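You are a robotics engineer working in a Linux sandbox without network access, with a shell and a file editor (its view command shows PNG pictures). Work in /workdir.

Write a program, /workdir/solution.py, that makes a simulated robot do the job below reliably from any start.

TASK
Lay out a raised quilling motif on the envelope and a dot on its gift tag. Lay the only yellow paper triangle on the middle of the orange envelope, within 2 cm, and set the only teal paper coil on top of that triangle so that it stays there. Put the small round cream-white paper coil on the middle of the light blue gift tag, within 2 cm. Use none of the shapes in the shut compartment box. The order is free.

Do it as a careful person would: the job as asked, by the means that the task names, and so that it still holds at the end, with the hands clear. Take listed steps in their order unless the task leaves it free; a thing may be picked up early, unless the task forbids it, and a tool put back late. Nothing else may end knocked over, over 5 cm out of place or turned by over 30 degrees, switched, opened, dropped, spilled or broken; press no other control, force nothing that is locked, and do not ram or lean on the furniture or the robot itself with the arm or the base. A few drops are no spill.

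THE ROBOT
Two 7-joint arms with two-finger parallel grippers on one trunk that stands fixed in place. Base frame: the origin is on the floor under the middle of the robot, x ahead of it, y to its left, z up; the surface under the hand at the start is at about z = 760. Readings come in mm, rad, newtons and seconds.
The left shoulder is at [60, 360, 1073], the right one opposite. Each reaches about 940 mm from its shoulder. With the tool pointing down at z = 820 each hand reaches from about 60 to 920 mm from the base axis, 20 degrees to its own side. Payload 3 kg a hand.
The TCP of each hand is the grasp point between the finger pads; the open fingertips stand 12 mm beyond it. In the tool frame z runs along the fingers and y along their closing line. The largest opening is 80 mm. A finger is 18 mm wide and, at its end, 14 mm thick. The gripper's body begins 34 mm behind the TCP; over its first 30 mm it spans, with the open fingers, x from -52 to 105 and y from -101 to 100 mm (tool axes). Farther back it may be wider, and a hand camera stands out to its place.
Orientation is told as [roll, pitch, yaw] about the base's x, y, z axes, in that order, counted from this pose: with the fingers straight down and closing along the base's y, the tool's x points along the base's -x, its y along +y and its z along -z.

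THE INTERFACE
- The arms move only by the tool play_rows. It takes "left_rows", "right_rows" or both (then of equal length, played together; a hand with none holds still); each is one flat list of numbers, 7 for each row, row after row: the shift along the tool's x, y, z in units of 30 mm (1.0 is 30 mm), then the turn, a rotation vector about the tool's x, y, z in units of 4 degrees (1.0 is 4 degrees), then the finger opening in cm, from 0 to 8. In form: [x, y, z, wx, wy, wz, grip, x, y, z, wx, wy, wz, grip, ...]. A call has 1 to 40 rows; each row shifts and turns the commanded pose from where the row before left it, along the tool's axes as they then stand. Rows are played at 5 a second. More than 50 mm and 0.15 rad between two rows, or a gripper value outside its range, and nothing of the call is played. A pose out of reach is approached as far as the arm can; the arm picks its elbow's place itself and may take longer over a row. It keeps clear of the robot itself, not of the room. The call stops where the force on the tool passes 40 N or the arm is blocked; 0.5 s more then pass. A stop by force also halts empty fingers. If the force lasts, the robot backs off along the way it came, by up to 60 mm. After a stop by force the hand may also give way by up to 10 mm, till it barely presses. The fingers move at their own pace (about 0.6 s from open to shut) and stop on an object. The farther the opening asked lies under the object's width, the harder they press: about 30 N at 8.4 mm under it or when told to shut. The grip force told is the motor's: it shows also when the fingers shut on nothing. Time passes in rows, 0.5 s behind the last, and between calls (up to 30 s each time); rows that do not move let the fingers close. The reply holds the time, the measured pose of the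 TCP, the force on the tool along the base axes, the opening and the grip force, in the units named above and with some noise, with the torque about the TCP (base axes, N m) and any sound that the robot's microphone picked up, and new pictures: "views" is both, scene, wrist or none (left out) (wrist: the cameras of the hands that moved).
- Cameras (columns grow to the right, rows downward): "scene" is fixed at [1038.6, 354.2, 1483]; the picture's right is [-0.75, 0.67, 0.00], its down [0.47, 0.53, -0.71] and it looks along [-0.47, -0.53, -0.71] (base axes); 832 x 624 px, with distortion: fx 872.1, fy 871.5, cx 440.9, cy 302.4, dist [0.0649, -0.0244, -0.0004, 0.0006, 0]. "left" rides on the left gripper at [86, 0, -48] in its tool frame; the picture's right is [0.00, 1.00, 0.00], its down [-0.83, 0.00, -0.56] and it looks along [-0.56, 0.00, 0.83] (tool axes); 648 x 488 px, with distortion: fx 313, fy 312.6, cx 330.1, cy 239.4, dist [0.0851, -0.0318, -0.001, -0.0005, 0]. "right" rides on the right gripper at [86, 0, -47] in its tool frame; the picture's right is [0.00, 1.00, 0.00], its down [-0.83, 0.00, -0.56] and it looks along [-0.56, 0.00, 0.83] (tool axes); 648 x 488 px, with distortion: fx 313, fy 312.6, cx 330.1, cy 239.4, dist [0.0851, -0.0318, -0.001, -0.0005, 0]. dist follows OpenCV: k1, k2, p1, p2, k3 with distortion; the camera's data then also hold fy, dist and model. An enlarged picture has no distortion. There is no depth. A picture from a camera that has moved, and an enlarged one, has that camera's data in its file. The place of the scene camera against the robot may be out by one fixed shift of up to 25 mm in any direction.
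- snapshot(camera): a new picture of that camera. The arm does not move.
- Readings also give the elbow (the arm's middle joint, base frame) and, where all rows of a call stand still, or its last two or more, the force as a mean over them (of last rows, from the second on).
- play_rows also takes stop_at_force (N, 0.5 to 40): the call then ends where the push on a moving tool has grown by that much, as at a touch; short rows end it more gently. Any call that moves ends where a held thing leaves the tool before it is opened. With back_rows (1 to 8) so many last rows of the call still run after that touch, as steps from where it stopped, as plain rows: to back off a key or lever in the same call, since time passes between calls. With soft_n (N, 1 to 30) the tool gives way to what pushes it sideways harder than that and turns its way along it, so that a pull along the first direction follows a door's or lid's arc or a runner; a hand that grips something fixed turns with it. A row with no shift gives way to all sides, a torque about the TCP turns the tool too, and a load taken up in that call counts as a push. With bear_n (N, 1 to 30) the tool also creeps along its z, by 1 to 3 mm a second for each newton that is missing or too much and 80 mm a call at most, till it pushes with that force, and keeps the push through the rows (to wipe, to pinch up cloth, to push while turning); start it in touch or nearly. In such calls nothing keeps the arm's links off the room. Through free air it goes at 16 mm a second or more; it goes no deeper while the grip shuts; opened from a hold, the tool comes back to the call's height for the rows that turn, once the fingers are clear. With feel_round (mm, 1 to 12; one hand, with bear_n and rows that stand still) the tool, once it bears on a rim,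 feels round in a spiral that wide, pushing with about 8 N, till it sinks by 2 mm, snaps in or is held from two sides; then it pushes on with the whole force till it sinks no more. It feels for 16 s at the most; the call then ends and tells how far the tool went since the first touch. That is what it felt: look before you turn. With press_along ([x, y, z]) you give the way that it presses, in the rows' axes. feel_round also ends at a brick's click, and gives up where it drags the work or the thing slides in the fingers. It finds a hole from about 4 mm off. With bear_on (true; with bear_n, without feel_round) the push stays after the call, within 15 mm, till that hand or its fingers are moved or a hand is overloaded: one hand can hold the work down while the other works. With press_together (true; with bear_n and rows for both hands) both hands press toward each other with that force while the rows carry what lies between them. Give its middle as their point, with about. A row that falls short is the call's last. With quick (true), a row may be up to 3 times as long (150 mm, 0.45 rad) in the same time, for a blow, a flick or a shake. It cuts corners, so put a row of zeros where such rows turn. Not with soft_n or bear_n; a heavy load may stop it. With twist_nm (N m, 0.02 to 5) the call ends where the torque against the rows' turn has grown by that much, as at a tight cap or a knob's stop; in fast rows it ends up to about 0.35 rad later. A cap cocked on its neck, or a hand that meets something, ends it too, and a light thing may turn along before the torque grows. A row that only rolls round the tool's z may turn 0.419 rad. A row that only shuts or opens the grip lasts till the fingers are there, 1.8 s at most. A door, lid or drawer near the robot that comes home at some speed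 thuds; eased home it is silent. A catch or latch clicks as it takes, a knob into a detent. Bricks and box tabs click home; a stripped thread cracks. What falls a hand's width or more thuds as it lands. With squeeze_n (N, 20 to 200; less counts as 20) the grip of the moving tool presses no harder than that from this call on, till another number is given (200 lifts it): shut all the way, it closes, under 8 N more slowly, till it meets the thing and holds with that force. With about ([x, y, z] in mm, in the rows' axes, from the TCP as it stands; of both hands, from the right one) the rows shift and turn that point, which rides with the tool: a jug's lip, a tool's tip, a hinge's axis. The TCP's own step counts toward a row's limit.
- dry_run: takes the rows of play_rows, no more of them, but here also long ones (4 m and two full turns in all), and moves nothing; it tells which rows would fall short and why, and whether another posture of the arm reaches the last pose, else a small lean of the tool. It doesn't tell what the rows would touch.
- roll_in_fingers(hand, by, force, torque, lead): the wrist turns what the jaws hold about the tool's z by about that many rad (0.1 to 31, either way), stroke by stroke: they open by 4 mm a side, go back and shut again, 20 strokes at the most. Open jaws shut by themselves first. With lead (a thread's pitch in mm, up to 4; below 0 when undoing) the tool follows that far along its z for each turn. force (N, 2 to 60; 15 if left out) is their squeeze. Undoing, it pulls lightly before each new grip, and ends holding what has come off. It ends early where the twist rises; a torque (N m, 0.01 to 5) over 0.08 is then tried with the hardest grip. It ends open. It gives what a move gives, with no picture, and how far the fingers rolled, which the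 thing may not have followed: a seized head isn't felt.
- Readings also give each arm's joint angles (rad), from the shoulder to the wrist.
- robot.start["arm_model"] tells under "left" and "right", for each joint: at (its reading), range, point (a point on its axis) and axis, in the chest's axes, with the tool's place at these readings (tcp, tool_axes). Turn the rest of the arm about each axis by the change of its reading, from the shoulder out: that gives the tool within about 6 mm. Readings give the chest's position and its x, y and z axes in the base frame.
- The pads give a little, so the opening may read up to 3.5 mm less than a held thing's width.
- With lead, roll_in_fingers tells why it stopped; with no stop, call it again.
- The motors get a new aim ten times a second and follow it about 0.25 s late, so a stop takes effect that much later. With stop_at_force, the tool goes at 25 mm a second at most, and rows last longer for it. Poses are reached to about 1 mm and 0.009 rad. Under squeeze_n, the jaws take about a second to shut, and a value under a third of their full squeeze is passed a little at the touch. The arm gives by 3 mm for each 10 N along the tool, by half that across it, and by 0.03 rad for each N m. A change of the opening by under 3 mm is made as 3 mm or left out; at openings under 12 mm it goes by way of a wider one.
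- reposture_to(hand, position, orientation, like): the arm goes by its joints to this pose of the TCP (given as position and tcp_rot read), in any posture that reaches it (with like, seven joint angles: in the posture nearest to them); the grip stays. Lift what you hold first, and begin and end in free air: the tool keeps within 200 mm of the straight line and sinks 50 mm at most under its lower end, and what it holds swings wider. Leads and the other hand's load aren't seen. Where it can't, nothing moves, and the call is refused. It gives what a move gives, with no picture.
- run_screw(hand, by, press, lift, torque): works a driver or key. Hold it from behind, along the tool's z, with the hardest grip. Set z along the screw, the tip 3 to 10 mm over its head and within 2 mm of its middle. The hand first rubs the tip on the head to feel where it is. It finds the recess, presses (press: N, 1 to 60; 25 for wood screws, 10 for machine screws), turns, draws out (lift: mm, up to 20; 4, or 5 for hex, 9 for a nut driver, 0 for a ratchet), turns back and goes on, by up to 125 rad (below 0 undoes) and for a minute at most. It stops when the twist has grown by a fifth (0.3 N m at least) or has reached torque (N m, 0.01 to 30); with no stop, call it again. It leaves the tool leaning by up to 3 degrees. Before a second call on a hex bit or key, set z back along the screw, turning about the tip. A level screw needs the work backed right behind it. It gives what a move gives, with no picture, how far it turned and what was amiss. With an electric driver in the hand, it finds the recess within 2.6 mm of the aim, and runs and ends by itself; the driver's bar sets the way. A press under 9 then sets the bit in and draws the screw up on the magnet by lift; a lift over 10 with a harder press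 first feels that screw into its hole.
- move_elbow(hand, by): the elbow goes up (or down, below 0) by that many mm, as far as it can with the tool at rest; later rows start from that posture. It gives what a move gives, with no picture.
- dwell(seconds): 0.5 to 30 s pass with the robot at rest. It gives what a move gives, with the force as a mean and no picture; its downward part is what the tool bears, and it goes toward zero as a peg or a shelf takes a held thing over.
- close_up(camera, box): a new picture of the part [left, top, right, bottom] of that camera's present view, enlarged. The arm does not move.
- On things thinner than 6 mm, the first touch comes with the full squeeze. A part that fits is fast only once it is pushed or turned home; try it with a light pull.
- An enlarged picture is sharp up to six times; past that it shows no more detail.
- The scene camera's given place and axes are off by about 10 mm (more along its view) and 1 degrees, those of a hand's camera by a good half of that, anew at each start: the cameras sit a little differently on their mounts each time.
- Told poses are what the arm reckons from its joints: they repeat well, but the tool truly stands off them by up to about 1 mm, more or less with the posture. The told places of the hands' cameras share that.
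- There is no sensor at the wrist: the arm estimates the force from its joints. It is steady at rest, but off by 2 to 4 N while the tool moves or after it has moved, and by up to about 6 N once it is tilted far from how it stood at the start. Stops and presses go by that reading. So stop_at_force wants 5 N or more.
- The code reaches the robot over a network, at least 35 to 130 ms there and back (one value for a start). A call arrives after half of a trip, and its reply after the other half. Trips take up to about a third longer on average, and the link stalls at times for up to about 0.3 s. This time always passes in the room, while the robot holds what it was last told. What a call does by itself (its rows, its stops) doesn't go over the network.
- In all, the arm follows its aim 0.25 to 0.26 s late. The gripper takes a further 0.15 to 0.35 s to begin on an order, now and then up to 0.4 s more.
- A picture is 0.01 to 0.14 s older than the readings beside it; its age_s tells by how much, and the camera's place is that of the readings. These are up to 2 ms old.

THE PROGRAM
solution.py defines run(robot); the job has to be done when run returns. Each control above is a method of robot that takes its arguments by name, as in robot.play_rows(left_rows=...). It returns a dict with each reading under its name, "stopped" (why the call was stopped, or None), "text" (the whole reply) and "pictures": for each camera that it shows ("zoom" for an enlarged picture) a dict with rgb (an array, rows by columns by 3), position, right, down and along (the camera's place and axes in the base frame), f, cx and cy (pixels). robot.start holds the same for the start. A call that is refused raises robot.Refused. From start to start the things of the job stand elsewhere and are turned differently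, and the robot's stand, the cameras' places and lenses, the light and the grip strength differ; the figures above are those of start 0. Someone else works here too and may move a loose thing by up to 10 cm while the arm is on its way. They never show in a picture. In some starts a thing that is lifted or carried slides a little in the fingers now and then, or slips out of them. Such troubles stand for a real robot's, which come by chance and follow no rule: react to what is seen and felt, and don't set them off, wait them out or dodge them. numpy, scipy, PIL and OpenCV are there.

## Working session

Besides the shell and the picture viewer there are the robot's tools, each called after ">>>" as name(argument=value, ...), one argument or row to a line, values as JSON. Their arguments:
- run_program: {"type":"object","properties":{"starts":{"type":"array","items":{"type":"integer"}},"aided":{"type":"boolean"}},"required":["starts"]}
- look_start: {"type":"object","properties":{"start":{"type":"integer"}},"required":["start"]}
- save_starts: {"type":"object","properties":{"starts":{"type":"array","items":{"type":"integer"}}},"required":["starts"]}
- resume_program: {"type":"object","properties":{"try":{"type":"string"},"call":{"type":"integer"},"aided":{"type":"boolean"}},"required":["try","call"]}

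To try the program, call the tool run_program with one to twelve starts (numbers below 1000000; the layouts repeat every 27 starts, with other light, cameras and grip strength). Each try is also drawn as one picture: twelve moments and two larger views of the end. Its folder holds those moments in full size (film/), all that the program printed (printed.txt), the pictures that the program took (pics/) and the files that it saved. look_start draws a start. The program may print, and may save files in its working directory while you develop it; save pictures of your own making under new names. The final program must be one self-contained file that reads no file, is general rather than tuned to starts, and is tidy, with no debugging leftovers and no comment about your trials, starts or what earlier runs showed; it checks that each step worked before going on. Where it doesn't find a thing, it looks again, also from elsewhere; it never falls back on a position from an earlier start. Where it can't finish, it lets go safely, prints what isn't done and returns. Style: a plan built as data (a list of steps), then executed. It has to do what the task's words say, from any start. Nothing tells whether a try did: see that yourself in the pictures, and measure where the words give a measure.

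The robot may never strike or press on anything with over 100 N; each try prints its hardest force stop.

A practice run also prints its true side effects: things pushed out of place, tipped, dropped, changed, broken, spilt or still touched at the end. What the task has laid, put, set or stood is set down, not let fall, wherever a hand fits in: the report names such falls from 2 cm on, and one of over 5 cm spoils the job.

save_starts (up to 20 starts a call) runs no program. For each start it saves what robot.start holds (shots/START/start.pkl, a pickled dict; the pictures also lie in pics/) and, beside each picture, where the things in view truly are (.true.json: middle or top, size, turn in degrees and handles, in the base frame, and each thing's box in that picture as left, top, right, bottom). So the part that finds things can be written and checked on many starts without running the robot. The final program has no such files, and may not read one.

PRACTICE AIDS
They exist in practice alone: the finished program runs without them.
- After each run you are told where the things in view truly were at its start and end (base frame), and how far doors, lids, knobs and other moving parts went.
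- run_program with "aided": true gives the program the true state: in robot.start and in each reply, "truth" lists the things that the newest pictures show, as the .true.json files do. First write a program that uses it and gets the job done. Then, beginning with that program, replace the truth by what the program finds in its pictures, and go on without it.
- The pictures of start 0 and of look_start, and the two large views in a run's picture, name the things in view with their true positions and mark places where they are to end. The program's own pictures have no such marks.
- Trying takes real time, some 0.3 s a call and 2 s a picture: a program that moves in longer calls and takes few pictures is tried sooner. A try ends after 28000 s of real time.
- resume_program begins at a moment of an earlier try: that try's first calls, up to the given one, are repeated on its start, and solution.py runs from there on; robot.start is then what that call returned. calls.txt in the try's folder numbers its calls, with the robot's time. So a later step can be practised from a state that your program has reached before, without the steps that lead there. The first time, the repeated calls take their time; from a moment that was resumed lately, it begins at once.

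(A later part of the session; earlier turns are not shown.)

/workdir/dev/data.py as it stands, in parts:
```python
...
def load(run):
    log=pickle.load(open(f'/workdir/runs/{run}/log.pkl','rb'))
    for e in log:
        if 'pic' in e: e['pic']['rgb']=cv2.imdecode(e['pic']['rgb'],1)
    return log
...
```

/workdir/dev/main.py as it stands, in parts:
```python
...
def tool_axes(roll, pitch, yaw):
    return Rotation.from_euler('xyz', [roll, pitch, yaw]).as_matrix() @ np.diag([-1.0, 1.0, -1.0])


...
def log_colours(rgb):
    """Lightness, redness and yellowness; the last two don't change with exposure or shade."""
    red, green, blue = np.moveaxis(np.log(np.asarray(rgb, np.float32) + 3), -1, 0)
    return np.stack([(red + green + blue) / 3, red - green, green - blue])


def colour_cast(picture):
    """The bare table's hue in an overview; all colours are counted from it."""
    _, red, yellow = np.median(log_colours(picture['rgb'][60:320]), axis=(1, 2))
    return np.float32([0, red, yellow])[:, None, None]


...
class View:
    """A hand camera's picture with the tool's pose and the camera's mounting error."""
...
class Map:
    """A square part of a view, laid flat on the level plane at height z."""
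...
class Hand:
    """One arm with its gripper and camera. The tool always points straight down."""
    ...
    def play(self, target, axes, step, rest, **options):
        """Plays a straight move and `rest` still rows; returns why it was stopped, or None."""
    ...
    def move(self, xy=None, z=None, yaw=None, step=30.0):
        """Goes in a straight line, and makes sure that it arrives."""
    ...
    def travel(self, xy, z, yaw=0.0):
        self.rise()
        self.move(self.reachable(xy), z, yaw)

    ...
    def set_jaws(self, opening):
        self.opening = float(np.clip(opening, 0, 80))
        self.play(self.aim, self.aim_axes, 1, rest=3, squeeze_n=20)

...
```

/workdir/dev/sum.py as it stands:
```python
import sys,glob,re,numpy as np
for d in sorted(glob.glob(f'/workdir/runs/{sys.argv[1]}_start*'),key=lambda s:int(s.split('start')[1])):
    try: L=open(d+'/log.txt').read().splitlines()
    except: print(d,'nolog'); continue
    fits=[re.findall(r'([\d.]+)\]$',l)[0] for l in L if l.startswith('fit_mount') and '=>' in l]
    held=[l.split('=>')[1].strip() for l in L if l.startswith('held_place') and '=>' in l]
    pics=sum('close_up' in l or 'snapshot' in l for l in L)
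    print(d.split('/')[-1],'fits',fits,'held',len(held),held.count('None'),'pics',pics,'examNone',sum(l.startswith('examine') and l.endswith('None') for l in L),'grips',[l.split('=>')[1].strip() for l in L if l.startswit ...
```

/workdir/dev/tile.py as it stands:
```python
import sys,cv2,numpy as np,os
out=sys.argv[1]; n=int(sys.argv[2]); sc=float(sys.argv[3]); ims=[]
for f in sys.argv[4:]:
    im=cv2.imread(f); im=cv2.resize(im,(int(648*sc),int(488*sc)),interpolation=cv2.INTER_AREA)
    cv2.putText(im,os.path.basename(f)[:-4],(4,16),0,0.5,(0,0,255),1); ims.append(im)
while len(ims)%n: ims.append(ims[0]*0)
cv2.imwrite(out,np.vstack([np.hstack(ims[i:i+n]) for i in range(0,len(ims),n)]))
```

>>> run_program(
  starts=[1,2,4,5,7,12],
  aided=true,
)

```text
start 1: the program ran to its end; ended at 244 s after 140 calls; force stops 0; side effects: none; picture: runs/011_start1/film.png
truly, at the start (base frame, mm): quilled triangle middle [507.0, 171.0, 762.0], turned 145.0 degrees; gift envelope middle [700.0, 0.0, 760.0], turned -91.0 degrees; quilled coil middle [580.0, 192.0, 762.0], turned -59.0 degrees; quilled coil middle [495.0, -119.0, 762.0], turned 112.0 degrees; gift tag middle [684.0, -214.0, 760.0], turned -41.0 degrees; craft glue tip cap middle [670.0, -300.0, 767.0], turned -90.0 degrees; quilled triangle middle [671.0, 143.0, 762.0], turned -90.0 degrees; orange envelope end middle [701.0, 74.0, 760.0], turned to 0.1 degrees (shut 0.0, open 70.0); craft glue nozzle middle [643.0, -22.0, 772.0], turned -20.0 degrees; gift tag middle [740.0, -400.0, 760.0], turned -82.0 degrees; craft glue bottle middle [628.0, -65.0, 772.0], turned -20.0 degrees; quilled triangle middle [753.0, 16.0, 762.0], turned -90.0 degrees; quilled triangle middle [773.0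, 46.0, 762.0], turned -90.0 degrees; orange envelope end middle [699.0, -74.0, 761.0], turned to -0.6 degrees (shut 0.0, open 70.0); orange envelope flap middle [699.0, -84.0, 760.0], turned to -0.0 degrees (shut 0.0, open 178.0); quilled triangle middle [794.0, 28.0, 762.0], turned -90.0 degrees
truly, at the end (base frame, mm): quilled triangle middle [704.0, 0.0, 764.0], turned 159.0 degrees; gift envelope middle [701.0, 0.0, 760.0], turned -91.0 degrees; quilled coil middle [705.0, 0.0, 769.0], turned -62.0 degrees; quilled coil middle [684.0, -214.0, 763.0], turned 112.0 degrees; gift tag middle [684.0, -214.0, 760.0], turned -41.0 degrees; tweezer leg middle [664.0, 394.0, 765.0], turned to -0.0 degrees (shut 0.0, open 6.0); craft tweezers middle [670.0, 394.0, 765.0], turned -78.0 degrees; green envelope end middle [646.0, -579.0, 760.0], turned to 0.1 degrees (shut 0.0, open 70.0); craft glue tip cap middle [670.0, -300.0, 767.0], turned -90.0 degrees; gift tag middle [740.0, -400.0, 760.0], turned -82.0 degrees; gift envelope middle [720.0, -575.0, 760.0], turned 3.0 degrees; quilled triangle middle [802.0, 456.0, 766.0], turned -90.0 degrees; compartment box lid middle [818.0, 445.0, 783.0], turned to -0.0 degrees (shut 0.0, open 115.0); green envelope end middle [794.0, -571.0, 761.0], turned to -0.6 degrees (shut 0.0, open 70.0); compartment box middle [822.0, 445.0, 772.0], turned -90.0 degrees; quilled triangle middle [671.0, 143.0, 762.0], turned -90.0 degrees
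truly, parts that move: orange envelope end turns from 0 (shut) to 70 (open) degrees: 0.1 at the start, 0 to 0.1 on the way, 0.1 at the end; orange envelope end turns from 0 (shut) to 70 (open) degrees: -0.6 at the start, -0.6 to -0.6 on the way, -0.6 at the end; orange envelope flap turns from 0 (shut) to 178 (open) degrees: -0 at the start, -0 to -0 on the way, -0 at the end; green envelope end turns from 0 (shut) to 70 (open) degrees: 0.1 at the start, 0.1 to 0.1 on the way, 0.1 at the end; green envelope end turns from 0 (shut) to 70 (open) degrees: 0.1 at the start, 0.1 to 0.1 on the way, 0.1 at the end; tweezer leg turns from 0 (shut) to 6 (open) degrees: -0 at the start, -0 to -0 on the way, -0 at the end; orange envelope end turns from 0 (shut) to 70 (open) degrees: 0.1 at the start, -0.6 to 0.1 on the way, -0.6 at the end; green envelope end turns from 0 (shut) to 70 (open) degrees: -0.6 at the start, -0.6 to -0.6 on the way, -0.6 at the end
Done: the motif is on the envelope and the dot is on the tag.
calls 140

start 2: the program ran to its end; ended at 241 s after 132 calls; force stops 0; side effects: none; picture: runs/011_start2/film.png
truly, at the start (base frame, mm): quilled triangle middle [505.0, 98.0, 762.0], turned 17.0 degrees; gift envelope middle [700.0, 0.0, 760.0], turned -91.0 degrees; quilled coil middle [543.0, 94.0, 762.0], turned -75.0 degrees; quilled coil middle [436.0, -167.0, 762.0], turned -159.0 degrees; gift tag middle [594.0, -383.0, 760.0], turned -98.0 degrees; quilled triangle middle [671.0, 143.0, 762.0], turned -90.0 degrees; craft glue tip cap middle [670.0, -300.0, 767.0], turned -90.0 degrees; orange envelope end middle [701.0, 74.0, 760.0], turned to 0.1 degrees (shut 0.0, open 70.0); craft glue nozzle middle [643.0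, -22.0, 772.0], turned -20.0 degrees; gift tag middle [740.0, -400.0, 760.0], turned -82.0 degrees; quilled triangle middle [773.0, 46.0, 762.0], turned -90.0 degrees; quilled triangle middle [753.0, 16.0, 762.0], turned -90.0 degrees; craft glue bottle middle [628.0, -65.0, 772.0], turned -20.0 degrees; tweezer leg middle [664.0, 394.0, 765.0], turned to -0.0 degrees (shut 0.0, open 6.0); craft tweezers middle [670.0, 394.0, 765.0], turned -78.0 degrees; quilled triangle middle [794.0, 28.0, 762.0], turned -90.0 degrees
truly, at the end (base frame, mm): quilled triangle middle [702.0, -1.0, 764.0], turned -21.0 degrees; gift envelope middle [700.0, 0.0, 760.0], turned -91.0 degrees; quilled coil middle [700.0, 0.0, 769.0], turned -75.0 degrees; quilled coil middle [594.0, -383.0, 763.0], turned -159.0 degrees; gift tag middle [594.0, -383.0, 760.0], turned -98.0 degrees; green envelope end middle [646.0, -579.0, 760.0], turned to 0.1 degrees (shut 0.0, open 70.0); craft glue tip cap middle [670.0, -300.0, 767.0], turned -90.0 degrees; gift tag middle [740.0, -400.0, 760.0], turned -82.0 degrees; gift envelope middle [720.0, -575.0, 760.0], turned 3.0 degrees; green envelope end middle [794.0, -571.0, 761.0], turned to -0.6 degrees (shut 0.0, open 70.0); compartment box middle [822.0, 445.0, 772.0], turned -90.0 degrees; quilled triangle middle [671.0, 143.0, 762.0], turned -90.0 degrees
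truly, parts that move: orange envelope end turns from 0 (shut) to 70 (open) degrees: 0.1 at the start, -0.6 to 0.1 on the way, -0.6 at the end; tweezer leg turns from 0 (shut) to 6 (open) degrees: -0 at the start, -0 to -0 on the way, -0 at the end; orange envelope end turns from 0 (shut) to 70 (open) degrees: 0.1 at the start, 0 to 0.1 on the way, 0.1 at the end; green envelope end turns from 0 (shut) to 70 (open) degrees: 0.1 at the start, 0.1 to 0.1 on the way, 0.1 at the end; orange envelope end turns from 0 (shut) to 70 (open) degrees: -0.6 at the start, -1.1 to -0.6 on the way, -0.6 at the end; green envelope end turns from 0 (shut) to 70 (open) degrees: 0.1 at the start, 0.1 to 0.1 on the way, 0.1 at the end; green envelope end turns from 0 (shut) to 70 (open) degrees: -0.6 at the start, -0.6 to -0.6 on the way, -0.6 at the end; orange envelope flap turns from 0 (shut) to 178 (open) degrees: -0 at the start, -0 to -0 on the way, -0 at the end
Done: the motif is on the envelope and the dot is on the tag.
calls 132

start 4: the program ran to its end; ended at 206 s after 124 calls; force stops 1, the hardest at 40 N; side effects: none; picture: runs/011_start4/film.png
truly, at the start (base frame, mm): quilled triangle middle [468.0, 66.0, 762.0], turned -90.0 degrees; gift envelope middle [650.0, 0.0, 760.0], turned -91.0 degrees; quilled coil middle [524.0, 25.0, 762.0], turned -76.0 degrees; quilled coil middle [333.0, -215.0, 762.0], turned -172.0 degrees; gift tag middle [565.0, -302.0, 760.0], turned -93.0 degrees; quilled triangle middle [621.0, 143.0, 762.0], turned -90.0 degrees; orange envelope end middle [651.0, 74.0, 760.0], turned to 0.1 degrees (shut 0.0, open 70.0); quilled triangle middle [723.0, 46.0, 762.0], turned -90.0 degrees; quilled triangle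 middle [703.0, 16.0, 762.0], turned -90.0 degrees; craft glue nozzle middle [593.0, -22.0, 772.0], turned -20.0 degrees; quilled triangle middle [744.0, 28.0, 762.0], turned -90.0 degrees; craft glue tip cap middle [620.0, -300.0, 767.0], turned -90.0 degrees; quilled triangle middle [753.0, 5.0, 762.0], turned -90.0 degrees; green envelope end middle [596.0, -579.0, 760.0], turned to 0.1 degrees (shut 0.0, open 70.0); gift tag middle [690.0, -400.0, 760.0], turned -82.0 degrees; quilled triangle middle [743.0, -24.0, 762.0], turned -90.0 degrees
truly, at the end (base frame, mm): quilled triangle middle [653.0, 0.0, 764.0], turned -25.0 degrees; gift envelope middle [650.0, 0.0, 760.0], turned -91.0 degrees; quilled coil middle [651.0, 1.0, 769.0], turned -76.0 degrees; quilled coil middle [563.0, -301.0, 763.0], turned -175.0 degrees; gift tag middle [565.0, -302.0, 760.0], turned -93.0 degrees; craft tweezers middle [620.0, 394.0, 765.0], turned -78.0 degrees; tweezer leg middle [614.0, 394.0, 765.0], turned to -0.0 degrees (shut 0.0, open 6.0); green envelope end middle [596.0, -579.0, 760.0], turned to 0.1 degrees (shut 0.0, open 70.0); craft glue tip cap middle [620.0, -300.0, 767.0], turned -90.0 degrees; felt pen middle [626.0, 613.0, 765.0], turned -16.0 degrees; gift tag middle [690.0, -400.0, 760.0], turned -82.0 degrees; gift envelope middle [670.0, -575.0, 760.0], turned 3.0 degrees; pen cap middle [678.0, 598.0, 765.0], turned -16.0 degrees; quilled triangle middle [752.0, 456.0, 766.0], turned -90.0 degrees; compartment box lid middle [768.0, 445.0, 783.0], turned to -0.0 degrees (shut 0.0, open 115.0); quilled triangle middle [753.0, 524.0, 766.0], turned -90.0 degrees
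truly, parts that move: orange envelope end turns from 0 (shut) to 70 (open) degrees: 0.1 at the start, -0.6 to 0.1 on the way, -0.6 at the end; green envelope end turns from 0 (shut) to 70 (open) degrees: 0.1 at the start, 0.1 to 0.1 on the way, 0.1 at the end; orange envelope end turns from 0 (shut) to 70 (open) degrees: 0.1 at the start, 0 to 0.1 on the way, 0.1 at the end; orange envelope end turns from 0 (shut) to 70 (open) degrees: -0.6 at the start, -1.1 to -0.6 on the way, -0.6 at the end; green envelope end turns from 0 (shut) to 70 (open) degrees: 0.1 at the start, 0.1 to 0.1 on the way, 0.1 at the end; tweezer leg turns from 0 (shut) to 6 (open) degrees: -0 at the start, -0 to -0 on the way, -0 at the end; green envelope end turns from 0 (shut) to 70 (open) degrees: -0.6 at the start, -0.6 to -0.6 on the way, -0.6 at the end; orange envelope flap turns from 0 (shut) to 178 (open) degrees: -0 at the start, -0 to -0 on the way, -0 at the end
Done: the motif is on the envelope and the dot is on the tag.
calls 124

start 5: the program ran to its end; ended at 259 s after 153 calls; force stops 0; side effects: none; picture: runs/011_start5/film.png
truly, at the start (base frame, mm): quilled triangle middle [384.0, 43.0, 762.0], turned -19.0 degrees; gift envelope middle [650.0, -50.0, 760.0], turned -91.0 degrees; quilled coil middle [487.0, -31.0, 762.0], turned 50.0 degrees; quilled coil middle [425.0, -171.0, 762.0], turned 102.0 degrees; gift tag middle [737.0, -293.0, 760.0], turned 45.0 degrees; quilled triangle middle [621.0, 93.0, 762.0], turned -90.0 degrees; craft glue tip cap middle [620.0, -350.0, 767.0], turned -90.0 degrees; orange envelope end middle [651.0, 24.0, 760.0], turned to 0.1 degrees (shut 0.0, open 70.0); craft glue bottle middle [578.0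, -115.0, 772.0], turned -20.0 degrees; tweezer leg middle [614.0, 344.0, 765.0], turned to -0.0 degrees (shut 0.0, open 6.0); orange envelope flap middle [649.0, -134.0, 760.0], turned to -0.0 degrees (shut 0.0, open 178.0); craft glue nozzle middle [593.0, -72.0, 772.0], turned -20.0 degrees; quilled triangle middle [723.0, -5.0, 762.0], turned -90.0 degrees; craft tweezers middle [620.0, 344.0, 765.0], turned -78.0 degrees; orange envelope end middle [649.0, -124.0, 761.0], turned to -0.6 degrees (shut 0.0, open 70.0); quilled triangle middle [703.0, -34.0, 762.0], turned -90.0 degrees
truly, at the end (base frame, mm): quilled triangle middle [652.0, -52.0, 764.0], turned -21.0 degrees; gift envelope middle [650.0, -50.0, 760.0], turned -91.0 degrees; quilled coil middle [649.0, -51.0, 769.0], turned 41.0 degrees; quilled coil middle [737.0, -293.0, 763.0], turned 92.0 degrees; gift tag middle [737.0, -293.0, 760.0], turned 45.0 degrees; craft tweezers middle [620.0, 344.0, 765.0], turned -78.0 degrees; tweezer leg middle [614.0, 344.0, 765.0], turned to -0.0 degrees (shut 0.0, open 6.0); craft glue tip cap middle [620.0, -350.0, 767.0], turned -90.0 degrees; green envelope end middle [596.0, -629.0, 760.0], turned to 0.1 degrees (shut 0.0, open 70.0); gift tag middle [690.0, -450.0, 760.0], turned -82.0 degrees; gift envelope middle [670.0, -625.0, 760.0], turned 3.0 degrees; green envelope end middle [744.0, -621.0, 761.0], turned to -0.6 degrees (shut 0.0, open 70.0); craft glue bottle middle [578.0, -115.0, 772.0], turned -20.0 degrees; orange envelope flap middle [649.0, -134.0, 760.0], turned to -0.0 degrees (shut 0.0, open 178.0)
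truly, parts that move: orange envelope end turns from 0 (shut) to 70 (open) degrees: 0.1 at the start, 0 to 0.1 on the way, 0.1 at the end; tweezer leg turns from 0 (shut) to 6 (open) degrees: -0 at the start, -0 to -0 on the way, -0 at the end; orange envelope flap turns from 0 (shut) to 178 (open) degrees: -0 at the start, -0 to -0 on the way, -0 at the end; orange envelope end turns from 0 (shut) to 70 (open) degrees: -0.6 at the start, -1.1 to -0.6 on the way, -0.6 at the end; orange envelope end turns from 0 (shut) to 70 (open) degrees: 0.1 at the start, -0.6 to 0.1 on the way, -0.6 at the end; green envelope end turns from 0 (shut) to 70 (open) degrees: 0.1 at the start, 0.1 to 0.1 on the way, 0.1 at the end; green envelope end turns from 0 (shut) to 70 (open) degrees: -0.6 at the start, -0.6 to -0.6 on the way, -0.6 at the end; green envelope end turns from 0 (shut) to 70 (open) degrees: 0.1 at the start, 0.1 to 0.1 on the way, 0.1 at the end
Setback: the teal coil slipped out of the fingers.
Done: the motif is on the envelope and the dot is on the tag.
calls 153

start 7: the program ran to its end; ended at 248 s after 129 calls; force stops 0; side effects: none; picture: runs/011_start7/film.png
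truly, at the start (base frame, mm): quilled triangle middle [643.0, 175.0, 762.0], turned -169.0 degrees; gift envelope middle [750.0, 0.0, 760.0], turned -91.0 degrees; quilled coil middle [673.0, 201.0, 762.0], turned -8.0 degrees; quilled coil middle [389.0, -226.0, 762.0], turned 155.0 degrees; gift tag middle [704.0, -160.0, 760.0], turned 178.0 degrees; quilled triangle middle [721.0, 143.0, 762.0], turned -90.0 degrees; tweezer leg middle [714.0, 394.0, 765.0], turned to -0.0 degrees (shut 0.0, open 6.0); craft tweezers middle [720.0, 394.0, 765.0], turned -78.0 degrees; orange envelope end middle [751.0, 74.0, 760.0], turned to 0.1 degrees (shut 0.0, open 70.0); quilled triangle middle [823.0, 367.0, 766.0], turned -90.0 degrees; craft glue tip cap middle [720.0, -300.0, 767.0], turned -90.0 degrees; quilled triangle middle [825.0, 394.0, 766.0], turned -90.0 degrees; craft glue bottle middle [678.0, -65.0, 772.0], turned -20.0 degrees; quilled triangle middle [848.0, 365.0, 766.0], turned -90.0 degrees; craft glue nozzle middle [693.0, -22.0, 772.0], turned -20.0 degrees; quilled triangle middle [825.0, 431.0, 766.0], turned -90.0 degrees
truly, at the end (base frame, mm): quilled triangle middle [749.0, -1.0, 764.0], turned 157.0 degrees; gift envelope middle [750.0, 0.0, 760.0], turned -91.0 degrees; quilled coil middle [750.0, -2.0, 769.0], turned -9.0 degrees; quilled coil middle [703.0, -160.0, 763.0], turned 156.0 degrees; gift tag middle [704.0, -160.0, 760.0], turned 178.0 degrees; tweezer leg middle [714.0, 394.0, 765.0], turned to -0.0 degrees (shut 0.0, open 6.0); craft tweezers middle [720.0, 394.0, 765.0], turned -78.0 degrees; green envelope end middle [696.0, -579.0, 760.0], turned to 0.1 degrees (shut 0.0, open 70.0); craft glue tip cap middle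 [720.0, -300.0, 767.0], turned -90.0 degrees; gift envelope middle [770.0, -575.0, 760.0], turned 3.0 degrees; gift tag middle [790.0, -400.0, 760.0], turned -82.0 degrees; quilled triangle middle [825.0, 394.0, 766.0], turned -90.0 degrees; quilled triangle middle [823.0, 367.0, 766.0], turned -90.0 degrees
truly, parts that move: tweezer leg turns from 0 (shut) to 6 (open) degrees: -0 at the start, -0 to -0 on the way, -0 at the end; orange envelope end turns from 0 (shut) to 70 (open) degrees: 0.1 at the start, -0.6 to 0.1 on the way, -0.6 at the end; green envelope end turns from 0 (shut) to 70 (open) degrees: 0.1 at the start, 0.1 to 0.1 on the way, 0.1 at the end; orange envelope flap turns from 0 (shut) to 178 (open) degrees: -0 at the start, -0 to -0 on the way, -0 at the end; orange envelope end turns from 0 (shut) to 70 (open) degrees: -0.6 at the start, -0.6 to -0.6 on the way, -0.6 at the end; orange envelope end turns from 0 (shut) to 70 (open) degrees: 0.1 at the start, 0 to 0.1 on the way, 0.1 at the end; orange envelope end turns from 0 (shut) to 70 (open) degrees: -1.1 at the start, -1.1 to -0.6 on the way, -0.6 at the end
Done: the motif is on the envelope and the dot is on the tag.
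calls 129

start 12: the program ran to its end; ended at 454 s after 267 calls; force stops 0; side effects: none; picture: runs/011_start12/film.png
truly, at the start (base frame, mm): quilled triangle middle [501.0, 205.0, 762.0], turned 119.0 degrees; gift envelope middle [650.0, 50.0, 760.0], turned -91.0 degrees; quilled coil middle [497.0, 288.0, 762.0], turned -30.0 degrees; quilled coil middle [428.0, -88.0, 762.0], turned 129.0 degrees; gift tag middle [605.0, -180.0, 760.0], turned 94.0 degrees; quilled triangle middle [621.0, 193.0, 762.0], turned -90.0 degrees; tweezer leg middle [614.0, 444.0, 765.0], turned to -0.0 degrees (shut 0.0, open 6.0); craft tweezers middle [620.0, 444.0, 765.0], turned -78.0 degrees; orange envelope end middle [651.0, 124.0, 760.0], turned to 0.1 degrees (shut 0.0, open 70.0); quilled triangle middle [724.0, 417.0, 766.0], turned -90.0 degrees; quilled triangle middle [748.0, 415.0, 766.0], turned -90.0 degrees; craft glue bottle middle [578.0, -15.0, 772.0], turned -20.0 degrees; quilled triangle middle [725.0, 481.0, 766.0], turned -90.0 degrees; craft glue tip cap middle [620.0, -250.0, 767.0], turned -90.0 degrees; orange envelope flap middle [649.0, -34.0, 760.0], turned to -0.0 degrees (shut 0.0, open 178.0); craft glue nozzle middle [593.0, 28.0, 772.0], turned -20.0 degrees
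truly, at the end (base frame, mm): quilled triangle middle [648.0, 49.0, 764.0], turned 156.0 degrees; gift envelope middle [650.0, 50.0, 760.0], turned -91.0 degrees; quilled coil middle [648.0, 49.0, 769.0], turned -32.0 degrees; quilled coil middle [605.0, -180.0, 763.0], turned 130.0 degrees; gift tag middle [605.0, -180.0, 760.0], turned 94.0 degrees; green envelope end middle [596.0, -529.0, 760.0], turned to 0.1 degrees (shut 0.0, open 70.0); gift envelope middle [670.0, -525.0, 760.0], turned 3.0 degrees; craft glue tip cap middle [620.0, -250.0, 767.0], turned -90.0 degrees; gift tag middle [690.0, -350.0, 760.0], turned -82.0 degrees; green envelope end middle [744.0, -521.0, 761.0], turned to -0.6 degrees (shut 0.0, open 70.0); quilled triangle middle [621.0, 193.0, 762.0], turned -90.0 degrees
truly, parts that move: tweezer leg turns from 0 (shut) to 6 (open) degrees: -0 at the start, -0 to -0 on the way, -0 at the end; orange envelope end turns from 0 (shut) to 70 (open) degrees: 0.1 at the start, -0.6 to 0.1 on the way, -0.6 at the end; orange envelope flap turns from 0 (shut) to 178 (open) degrees: -0 at the start, -0 to -0 on the way, -0 at the end; green envelope end turns from 0 (shut) to 70 (open) degrees: 0.1 at the start, 0.1 to 0.1 on the way, 0.1 at the end; green envelope end turns from 0 (shut) to 70 (open) degrees: 0.1 at the start, 0.1 to 0.1 on the way, 0.1 at the end; green envelope end turns from 0 (shut) to 70 (open) degrees: -0.6 at the start, -0.6 to -0.6 on the way, -0.6 at the end; orange envelope end turns from 0 (shut) to 70 (open) degrees: 0.1 at the start, 0 to 0.1 on the way, 0.1 at the end; orange envelope end turns from 0 (shut) to 70 (open) degrees: -0.6 at the start, -1.1 to -0.5 on the way, -0.6 at the end
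Setback: the teal coil slipped out of the fingers.
Done: the motif is on the envelope and the dot is on the tag.
calls 267
```

```bash
cd /workdir; python3 dev/sum.py 011; grep -n "stopped in" runs/011_start4/log.txt | sed 's/  */ /g'; grep -n -i "40 N\|passes\|force" runs/011_start4/calls.txt | cut -c1-200 | head; echo; grep -v "close_up\|snapshot" runs/011_start12/log.txt | sed 's/  */ /g' | grep -v "^ #" | cut -c1-150 | sed -n '14,120p'
```

```text
011_start1 fits ['0.25', '0.16'] held 2 0 pics 47 examNone 1 grips ['[0.00 0]', '[0.80 0]', '[0.00 0]']
011_start2 fits ['0.19', '0.17'] held 2 0 pics 43 examNone 0 grips ['[0.00 0]', '[0.65 0]', '[0.00 0]']
011_start4 fits ['0.23', '0.33'] held 2 0 pics 43 examNone 0 grips ['[0.00 0]', '[-1.10 0]', '[0.00 0]']
011_start5 fits ['0.13', '0.12'] held 2 0 pics 53 examNone 2 grips ['[0.00 0]', '[0.05 0]', '[0.00 0]', '[0.15 3]']
011_start7 fits ['0.13', '0.38'] held 2 0 pics 43 examNone 0 grips ['[0.00 0]', '[0.60 0]', '[0.00 0]']
011_start12 fits ['0.15', '0.13'] held 2 0 pics 104 examNone 1 grips ['[0.00 0]', '[-0.65 0]', '[0.00 0]', '[0.00 0]']
72: #33 right [ 334.3 -214.6 772.2] yaw 0.00 w 19.0 0.2 F [ 1.3 -0.8 0.3] stopped in row 18 (right hand): the forc t 55.7
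82: #39 right [ 564.5 -301. 773.8] yaw 0.00 w 6.5 19.4 F [0.2 0.2 0.6] stopped in row 20 (right hand): the forc t 72.0
132: #69 left [468.9 69.2 772.2] yaw -1.10 w 25.1 0.1 F [-3.5 1.8 0.7] stopped in row 20 (left hand): the force t 118.3
142: #75 left [650.6 1.4 773.8] yaw -0.00 w 12.2 18.0 F [-1.1 0.4 1.4] stopped in row 19 (left hand): the force t 133.2
172: #92 left [524.3 24.9 771.9] yaw -0.00 w 20.1 0.1 F [-1.5 0.8 0.7] stopped in row 21 (left hand): the force t 156.9
188: #101 left [651. -0. 778.8] yaw 0.00 w 6.8 21.9 F [-0.9 0.7 2.7] stopped in row 15 (left hand): the force t 172.2

rough_places [view orange envelope] => []
rough_places [view orange envelope] => [[0.02 [646. 49.1]]]
rough_places [view orange envelope] => []
rough_places [view orange envelope] => [[1.16 [644.7 35.2]]]
rough_places [view light blue tag] => [[1.38 [ 585.2 -170.5]]]
rough_places [view light blue tag] => []
rough_places [view light blue tag] => [[1.73 [ 581.8 -133.2]] [1.84 [564.9 89.8]]]
rough_places [view light blue tag] => [[1.20 [575.6 30.6]]]
rough_places [view teal coil] => [[0.86 [493.3 287.6]]]
rough_places [view teal coil] => []
rough_places [view teal coil] => []
rough_places [view teal coil] => []
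fault [ cream coil] => it has not been set down there
examine [view cream coil [425.4 -91.5] 42] => S([426.7 -86.9],760.0)
examine [view cream coil [426.7 -86.9] 34] => S([426.7 -86.4],760.0)
 * cream [428.0, -88.0, 762.0] -> [508.0, -110.0, 762.0] yaw 130.0 tilt 0
examine [view cream coil [426.7 -86.9] 34] => None
rough_places [view cream coil] => [[1.02 [ 505.6 -108.1]]]
examine [view cream coil [ 505.6 -108.1] 42] => S([ 507.1 -107.9],760.0)
examine [view cream coil [ 507.1 -107.9] 34] => S([ 507.3 -108.1],760.0)
examine [view cream coil [ 507.1 -107.9] 34] => S([ 505.2 -110.2],760.0)
examine [view cream coil [ 507.1 -107.9] 34] => S([ 505.2 -108. ],760.0)
examine [view cream coil [ 507.1 -107.9] 34] => S([ 507.1 -106.8],760.0)
examine [view cream coil [ 507.1 -107.9] 34] => S([ 505.7 -107. ],760.0)
examine [view cream coil [ 507.1 -107.9] 34] => S([ 507. -108.],760.0)
fit_mount [[view view view view view view] [[507.26 -108.12 765.00] [505.22 -110.16 765.00] [505.22 -108.00 765.00] [507.14 -106.80 765.00] [505.70 -1
examine [view cream coil [ 507.5 -109.3] 24] => S([ 507.5 -109.3],760.0)
locate [ cream coil [575.6 30.6]] => [right S([ 507.5 -109.3],760.0)]
rough_places [view light blue tag] => [[1.83 [ 595.6 -122.2]] [1.90 [578.4 125.4]] [2.40 [748. -47.1]] [2.42 [745.9 194.4]]]
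rough_places [view light blue tag] => [[1.75 [ 583.1 -133.8]] [1.84 [559.5 88.7]]]
rough_places [view light blue tag] => [[1.11 [577.8 31.1]]]
locate [ light blue tag [ 507.5 -109.3]] => [right S([ 604.5 -180.1],760.0)]
choose_grip [view cream coil S([ 507.5 -109.3],760.0) []] => [0.00 0]
examine [view cream coil [ 507.5 -109.3] 24 0.27] => S([ 507.5 -109.3],760.0)
 * cream [508.0, -110.0, 763.0] -> [508.0, -110.0, 796.0] yaw 130.0 tilt 0
pick [ right cream coil S([ 507.5 -109.3],760.0) []] => None
 * cream [508.0, -110.0, 796.0] -> [606.0, -180.0, 797.0] yaw 130.0 tilt 0
 * cream [606.0, -180.0, 797.0] -> [605.0, -180.0, 770.0] yaw 130.0 tilt 0
 * cream [605.0, -180.0, 770.0] -> [605.0, -180.0, 763.0] yaw 130.0 tilt 0
carry_out [ cream coil []] => None
examine [view cream coil [ 604.8 -180. ] 30] => S([ 604.7 -180.1],760.0)
locate [ cream coil [ 604.5 -180.1]] => [right S([ 604.7 -180.1],760.0)]
rough_places [view light blue tag] => []
rough_places [view light blue tag] => [[1.74 [ 582.6 -133.5]] [1.83 [570.9 90.9]]]
rough_places [view light blue tag] => [[1.12 [577.2 30.8]]]
rough_places [view light blue tag] => []
rough_places [view light blue tag] => [[1.31 [ 585.7 -170.6]]]
rough_places [view light blue tag] => []
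rough_places [view light blue tag] => [[0.08 [ 600.5 -180.1]]]
rough_places [view light blue tag] => [[1.36 [ 600.7 -162.3]]]
rough_places [view light blue tag] => [[1.14 [ 602.7 -175.4]] [2.22 [574. 27.1]]]
rough_places [view light blue tag] => [[1.32 [ 604.5 -193.8]]]
locate [ light blue tag [ 604.7 -180.1]] => [right S([ 603.6 -179.5],760.0)]
fault [ cream coil] => None
fault [ yellow triangle] => it has not been set down there
examine [view yellow triangle [497.2 203.7] 42] => S([500.4 203.5],760.0)
examine [view yellow triangle [500.4 203.5] 34] => S([500.5 203.4],760.0)
examine [view yellow triangle [500.4 203.5] 34] => S([502. 203.3],760.0)
examine [view yellow triangle [500.4 203.5] 34] => S([500.6 203.4],760.0)
examine [view yellow triangle [500.4 203.5] 34] => S([500.3 204.2],760.0)
examine [view yellow triangle [500.4 203.5] 34] => S([499.4 203.4],760.0)
examine [view yellow triangle [500.4 203.5] 34] => S([500.6 203.6],760.0)
fit_mount [[view view view view view view] [[500.53 203.38 765.00] [501.97 203.33 765.00] [500.65 203.35 765.00] [500.27 204.17 765.00] [499.36 203.40
examine [view yellow triangle [501.4 204.4] 24] => S([501.5 204.5],760.0)
locate [ yellow triangle [646. 49.1]] => [left S([501.5 204.5],760.0)]
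locate [ orange envelope [501.5 204.5]] => [left S([648.8 49.4],760.0)]
choose_grip [view yellow triangle S([501.5 204.5],760.0) []] => [-0.65 0]
examine [view yellow triangle [501.5 204.5] 24 0.27] => S([502. 204.2],760.0)
 * tri [501.0, 205.0, 763.0] -> [501.0, 205.0, 797.0] yaw 119.0 tilt 0
pick [ left yellow triangle S([501.5 204.5],760.0) []] => None
 * tri [501.0, 205.0, 797.0] -> [647.0, 49.0, 797.0] yaw 156.0 tilt 0
 * tri [647.0, 49.0, 797.0] -> [648.0, 49.0, 770.0] yaw 156.0 tilt 0
 * tri [648.0, 49.0, 770.0] -> [648.0, 50.0, 764.0] yaw 156.0 tilt 0
carry_out [ yellow triangle []] => None
examine [view yellow triangle [648.9 47.4] 30] => S([648.6 49.3],761.0)
locate [ yellow triangle [648.8 49.4]] => [left S([648.6 49.3],761.0)]
locate [ orange envelope [648.6 49.3]] => [left S([649.7 50.3],760.0)]
fault [ yellow triangle] => None
fault [ teal coil] => it has not been set down there
examine [view teal coil [493.3 287.6] 30] => S([496.4 288.4],760.0)
locate [ teal coil [648.6 49.3]] => [left S([496.4 288.4],760.0)]
examine [view yellow triangle [648.6 49.3] 30] => S([648.5 49.5],761.0)
locate [ yellow triangle [496.4 288.4]] => [left S([648.5 49.5],761.0)]
choose_grip [view teal coil S([496.4 288.4],760.0) []] => [0.00 0]
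examine [view teal coil [496.4 288.4] 24 0.27] => S([496.5 288.4],760.0)
pick [ left teal coil S([496.4 288.4],760.0) []] RAISED Setback('the teal coil slipped out of the fingers')
carry_out [ teal coil []] RAISED Setback('the teal coil slipped out of the fingers')
fault [ teal coil] => it has not been set down there
examine [view teal coil [495.9 288.8] 30] => S([496.6 289.3],760.0)
locate [ teal coil [648.5 49.5]] => [left S([496.6 289.3],760.0)]
examine [view yellow triangle [648.5 49.5] 30] => S([648.7 49.5],761.0)
locate [ yellow triangle [496.6 289.3]] => [left S([648.7 49.5],761.0)]
choose_grip [view teal coil S([496.6 289.3],760.0) []] => [0.00 0]
examine [view teal coil [496.6 289.3] 24 0.27] => S([497. 289.3],760.0)
 * teal [497.0, 289.0, 763.0] -> [498.0, 289.0, 797.0] yaw -31.0 tilt 0
pick [ left teal coil S([496.6 289.3],760.0) []] => None
 * teal [498.0, 289.0, 797.0] -> [650.0, 71.0, 797.0] yaw -32.0 tilt 0
examine [view yellow triangle [648.7 49.5] 28] => S([648.5 49.5],761.0)
 * teal [649.0, 71.0, 797.0] -> [649.0, 71.0, 774.0] yaw -32.0 tilt 0
held_place [ left 771.30] => [649.6 71.8]
 * teal [649.0, 71.0, 774.0] -> [648.0, 49.0, 774.0] yaw -32.0 tilt 0
 * teal [648.0, 49.0, 774.0] -> [648.0, 49.0, 769.0] yaw -32.0 tilt 0
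held_place [ left 766.00] => [647.4 49.3]
carry_out [ teal coil []] => None
examine [view teal coil [646.2 49.4] 30] => S([647.2 49.1],766.0)
locate [ teal coil [648.7 49.5]] => [left S([647.2 49.1],766.0)]
examine [view yellow triangle [648.7 49.5] 30] => S([648.7 49.3],761.0)
```

```bash
cd /workdir; ls runs/011_start12/pics | head -40 | tr '\n' ' '; sed -n '33p;39p;69p;75p;92p;101p' runs/011_start4/calls.txt | cut -c1-300; sed -n 68,74p runs/011_start4/log.txt;  cd runs/011_start12/pics; python3 /workdir/dev/tile.py /workdir/dev/t1.png 4 0.6 $(ls *right.png *left.png | head -12)
```

```text
000_left.json 000_left.png 000_right.json 000_right.png 000_scene.json 000_scene.png 004_left.json 004_left.png 006_left.json 006_left.png 010_right.json 010_right.png 013_right.json 013_right.png 016_zoom.json 016_zoom.png 018_zoom.json 018_zoom.png 020_zoom.json 020_zoom.png 023_right.json 023_right.png 025_zoom.json 025_zoom.png 027_zoom.json 027_zoom.png 030_zoom.json 030_zoom.png 032_zoom.json 032_zoom.png 035_zoom.json 035_zoom.png 037_zoom.json 037_zoom.png 039_zoom.json 039_zoom.png 042_right.json 042_right.png 044_right.json 044_right.png 33 55.7 s play_rows
39 72.0 s play_rows
69 118.3 s play_rows
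75 133.2 s play_rows
92 156.9 s play_rows
101 172.2 s play_rows
    #30 right [ 334.4 -214.5  812.5] yaw 0.00 w 19.0 0.1 F [-0.2  0.4  2.8]  t 49.3
    #31 close_up right
examine [view cream coil [ 333.9 -214.7] 24 0.27] => S([ 334.2 -214.3],760.0)
    #32 right [ 334.4 -214.3  780.1] yaw 0.00 w 19.0 0.1 F [0.2 0.9 1.3]  t 51.8
    #33 right [ 334.3 -214.6  772.2] yaw 0.00 w 19.0 0.2 F [ 1.3 -0.8  0.3] stopped in row 18 (right hand): the forc t 55.7
    #34 right [ 334.2 -214.7  773.4] yaw 0.00 w 19.0 0.0 F [ 1.  -0.7 -0.2]  t 57.1
    #35 right [ 334.2 -214.7  773.4] yaw 0.00 w 6.5 19.2 F [ 1.  -0.7 -0.2]  t 59.2
```

View /workdir/dev/t1.png

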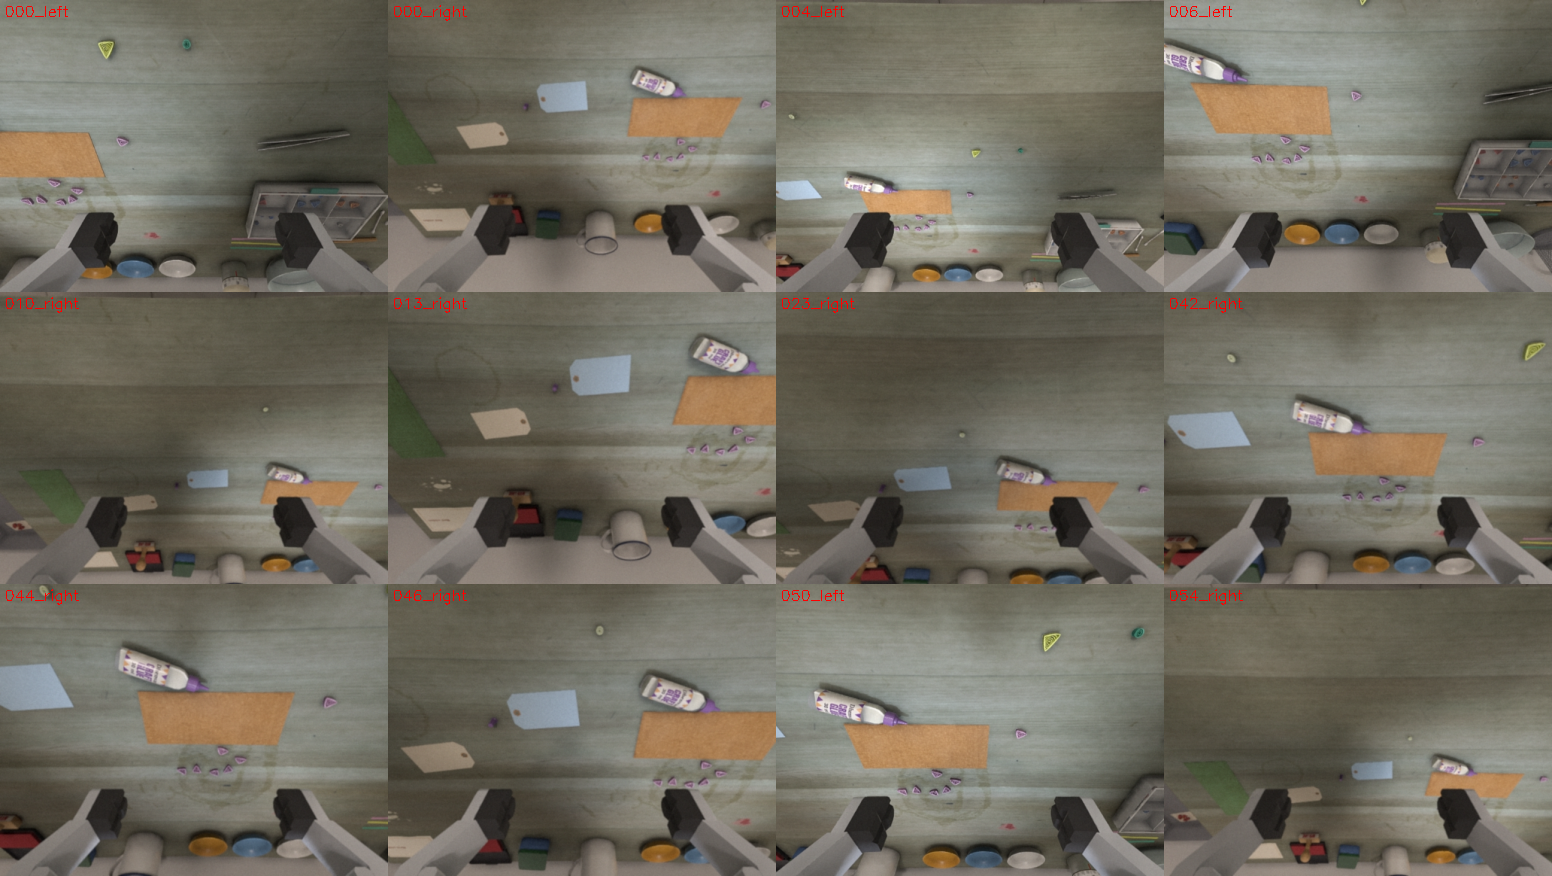

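```bash
cd /workdir/dev; cat > runpics.py <<'E'
import json,glob,cv2,numpy as np,pickle,importlib,sys
import main as M
np.set_printoptions(precision=2,suppress=True,linewidth=200)
CAM={'left':np.array([86,0,-48.]),'right':np.array([86,0,-47.])}
_s=pickle.load(open('/workdir/shots/0/start.pkl','rb'))
def _rel(side):
    p=_s['pictures'][side]; A=M.tool_axes(*_s[side+'_tcp_rot'])
    return A.T@(p['position']-np.array(_s[side+'_position'])),A.T@np.column_stack([p['right'],p['down'],p['along']])
REL=_rel('left')
def loadpic(f,cast=None,mount=np.zeros(6)):
    j=json.load(open(f[:-4]+'.json')); pic={k:(np.array(v) if isinstance(v,list) else v) for k,v in j.items()}
    pic['rgb']=cv2.imread(f)[:,:,::-1].copy()
    A=np.column_stack([pic['right'],pic['down'],pic['along']])@REL[1].T
    return M.View(pic,pic['position']-A@REL[0],A,mount,M.colour_cast(pic) if cast is None else cast)
E
cat ../runs/011_start12/pics/010_right.json; cat > v7.py <<'E'
from runpics import *
for s in range(40):
    T=json.load(open(f'/workdir/shots/{s}/pics/000_scene.true.json')); T=T if isinstance(T,list) else T.get('things',T)
    st=pickle.load(open(f'/workdir/shots/{s}/start.pkl','rb')); out=[]
    for side in('left','right'):
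        pic=st['pictures'][side]; v=M.View(pic,np.array(st[side+'_position']),M.tool_axes(0,0,0),np.zeros(6),np.zeros((3,1,1),np.float32))
        f=M.Map(v,[600,0],450,3,760); c=M.log_colours(cv2.medianBlur(f.rgb.astype(np.uint8),9)); ex=T[1]['centre']
        m=f.seen&(f.xy[...,0]>ex[0]-330)&(f.xy[...,0]<ex[0]+100)&(abs(f.xy[...,1]-ex[1])<350)
        for i,r in((1,115),(4,70)): m&=np.linalg.norm(f.xy-T[i]['centre'][:2],axis=-1)>r
        m&=np.linalg.norm(f.xy-ex[:2]-[-72,-65],axis=-1)>70
        p=np.percentile(c[1:,m],[2,50,98],axis=1); out.append(np.r_[p[1],p[2]-p[0]])
    print(s,*out)
E
python3 v7.py | awk 'NR%1==0' | cut -c1-70 | paste - - 
```

```text
{"position": [283.1, -200.2, 1047.0], "right": [0.0002, 1.0, -0.0002], "down": [0.8273, -0.0001, 0.5618], "along": [0.5618, -0.0004, -0.8273], "f": 313.0, "cx": 330.1, "cy": 239.4, "fy": 312.6, "dist": [0.0851, -0.0318, -0.001, -0.0005, 0], "model": "radial", "age_s": 0.031}0 [-0.03  0.09  0.04  0.1 ] [-0.02  0.13  0.06  0.1 ]	1 [-0.04  0.16  0.06  0.11] [0.   0.18 0.08 0.11]
2 [-0.05  0.13  0.04  0.11] [0.   0.15 0.07 0.11]	3 [-0.06  0.12  0.05  0.11] [-0.03  0.15  0.06  0.11]
4 [-0.04  0.08  0.05  0.08] [-0.02  0.1   0.06  0.1 ]	5 [-0.05  0.11  0.04  0.09] [-0.03  0.15  0.07  0.11]
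6 [-0.05  0.1   0.05  0.11] [-0.02  0.13  0.06  0.1 ]	7 [-0.12  0.08  0.07  0.08] [-0.07  0.12  0.06  0.06]
8 [-0.02  0.11  0.05  0.1 ] [-0.04  0.11  0.06  0.09]	9 [-0.01  0.12  0.04  0.1 ] [0.03 0.15 0.08 0.1 ]
10 [-0.04  0.11  0.06  0.08] [0.   0.15 0.07 0.09]	11 [-0.02  0.15  0.07  0.12] [-0.01  0.18  0.06  0.1 ]
12 [-0.02  0.08  0.07  0.12] [0.01 0.11 0.09 0.14]	13 [-0.05  0.1   0.05  0.08] [-0.03  0.14  0.05  0.08]
14 [-0.09  0.1   0.06  0.09] [-0.01  0.16  0.06  0.08]	15 [-0.06  0.11  0.05  0.07] [-0.04  0.08  0.06  0.07]
16 [-0.04  0.08  0.07  0.08] [-0.06  0.06  0.06  0.08]	17 [-0.07  0.05  0.06  0.07] [-0.06  0.06  0.09  0.11]
18 [0.   0.13 0.05 0.08] [0.05 0.17 0.07 0.09]	19 [-0.02  0.15  0.04  0.07] [-0.03  0.12  0.06  0.07]
20 [-0.02  0.1   0.06  0.08] [-0.07  0.08  0.06  0.06]	21 [-0.05  0.18  0.05  0.07] [-0.08  0.11  0.07  0.09]
22 [-0.04  0.11  0.04  0.07] [-0.03  0.1   0.06  0.07]	23 [-0.09  0.07  0.04  0.07] [-0.02  0.14  0.06  0.09]
24 [-0.04  0.13  0.06  0.07] [0.   0.15 0.09 0.1 ]	25 [-0.06  0.12  0.05  0.06] [-0.02  0.12  0.08  0.09]
26 [-0.03  0.09  0.05  0.12] [0.02 0.16 0.07 0.12]	27 [-0.02  0.14  0.04  0.08] [0.   0.19 0.05 0.08]
28 [0.02 0.16 0.04 0.08] [-0.03  0.13  0.06  0.08]	29 [0.01 0.07 0.05 0.09] [-0.02  0.1   0.06  0.1 ]
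30 [-0.05  0.08  0.04  0.07] [-0.02  0.1   0.07  0.09]	31 [-0.01  0.11  0.05  0.08] [0.02 0.13 0.05 0.08]
32 [-0.06  0.13  0.06  0.07] [-0.01  0.13  0.06  0.07]	33 [-0.02  0.08  0.04  0.08] [0.01 0.11 0.05 0.11]
34 [-0.01  0.12  0.04  0.11] [0.02 0.18 0.06 0.11]	35 [-0.07  0.12  0.05  0.06] [-0.05  0.11  0.06  0.07]
36 [0.18 0.23 0.05 0.12] [0.02 0.15 0.06 0.1 ]	37 [-0.08  0.13  0.06  0.11] [-0.01  0.16  0.08  0.14]
38 [-0.05  0.11  0.06  0.07] [-0.02  0.1   0.07  0.09]	39 [-0.08  0.13  0.07  0.08] [-0.09  0.08  0.09  0.11]
```

```bash
cd /workdir; cat > dev/e7.py <<'E'

def run(robot):
    h=Hand(robot,'right')
    for xy in ((334,-260),(700,-230)):
        h.travel(xy,830); h.set_jaws(19); h.move(xy,780,step=6)
        for step in (0.5,0.5,0.3,0.3,0.2):
            s=h.play(np.append(h.aim[:2],768.),h.aim_axes,step,1,stop_at_force=5)
            print(step,h.position,h.reading['right_ft_force'],s[:130],h.reading['t']); h.move(xy,778,step=3)
        h.move(xy,773.5,step=1); out=[]
        for i in range(25):
            o=robot.play_rows(right_rows=[0,0,0.25/30,0,0,0,1.9]+[0,0,0,0,0,0,1.9]*2,views='none')
            out.append((o['right_position'][2],o['right_ft_force'][2]))
            if o['stopped'] or abs(o['right_ft_force'][2])>20: break
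        print(out,o['stopped']); h.reading=o; h.aim=h.position; h.move(z=830)
E
cat dev/main.py dev/e7.py > solution.py
```

```text
(no output)
```

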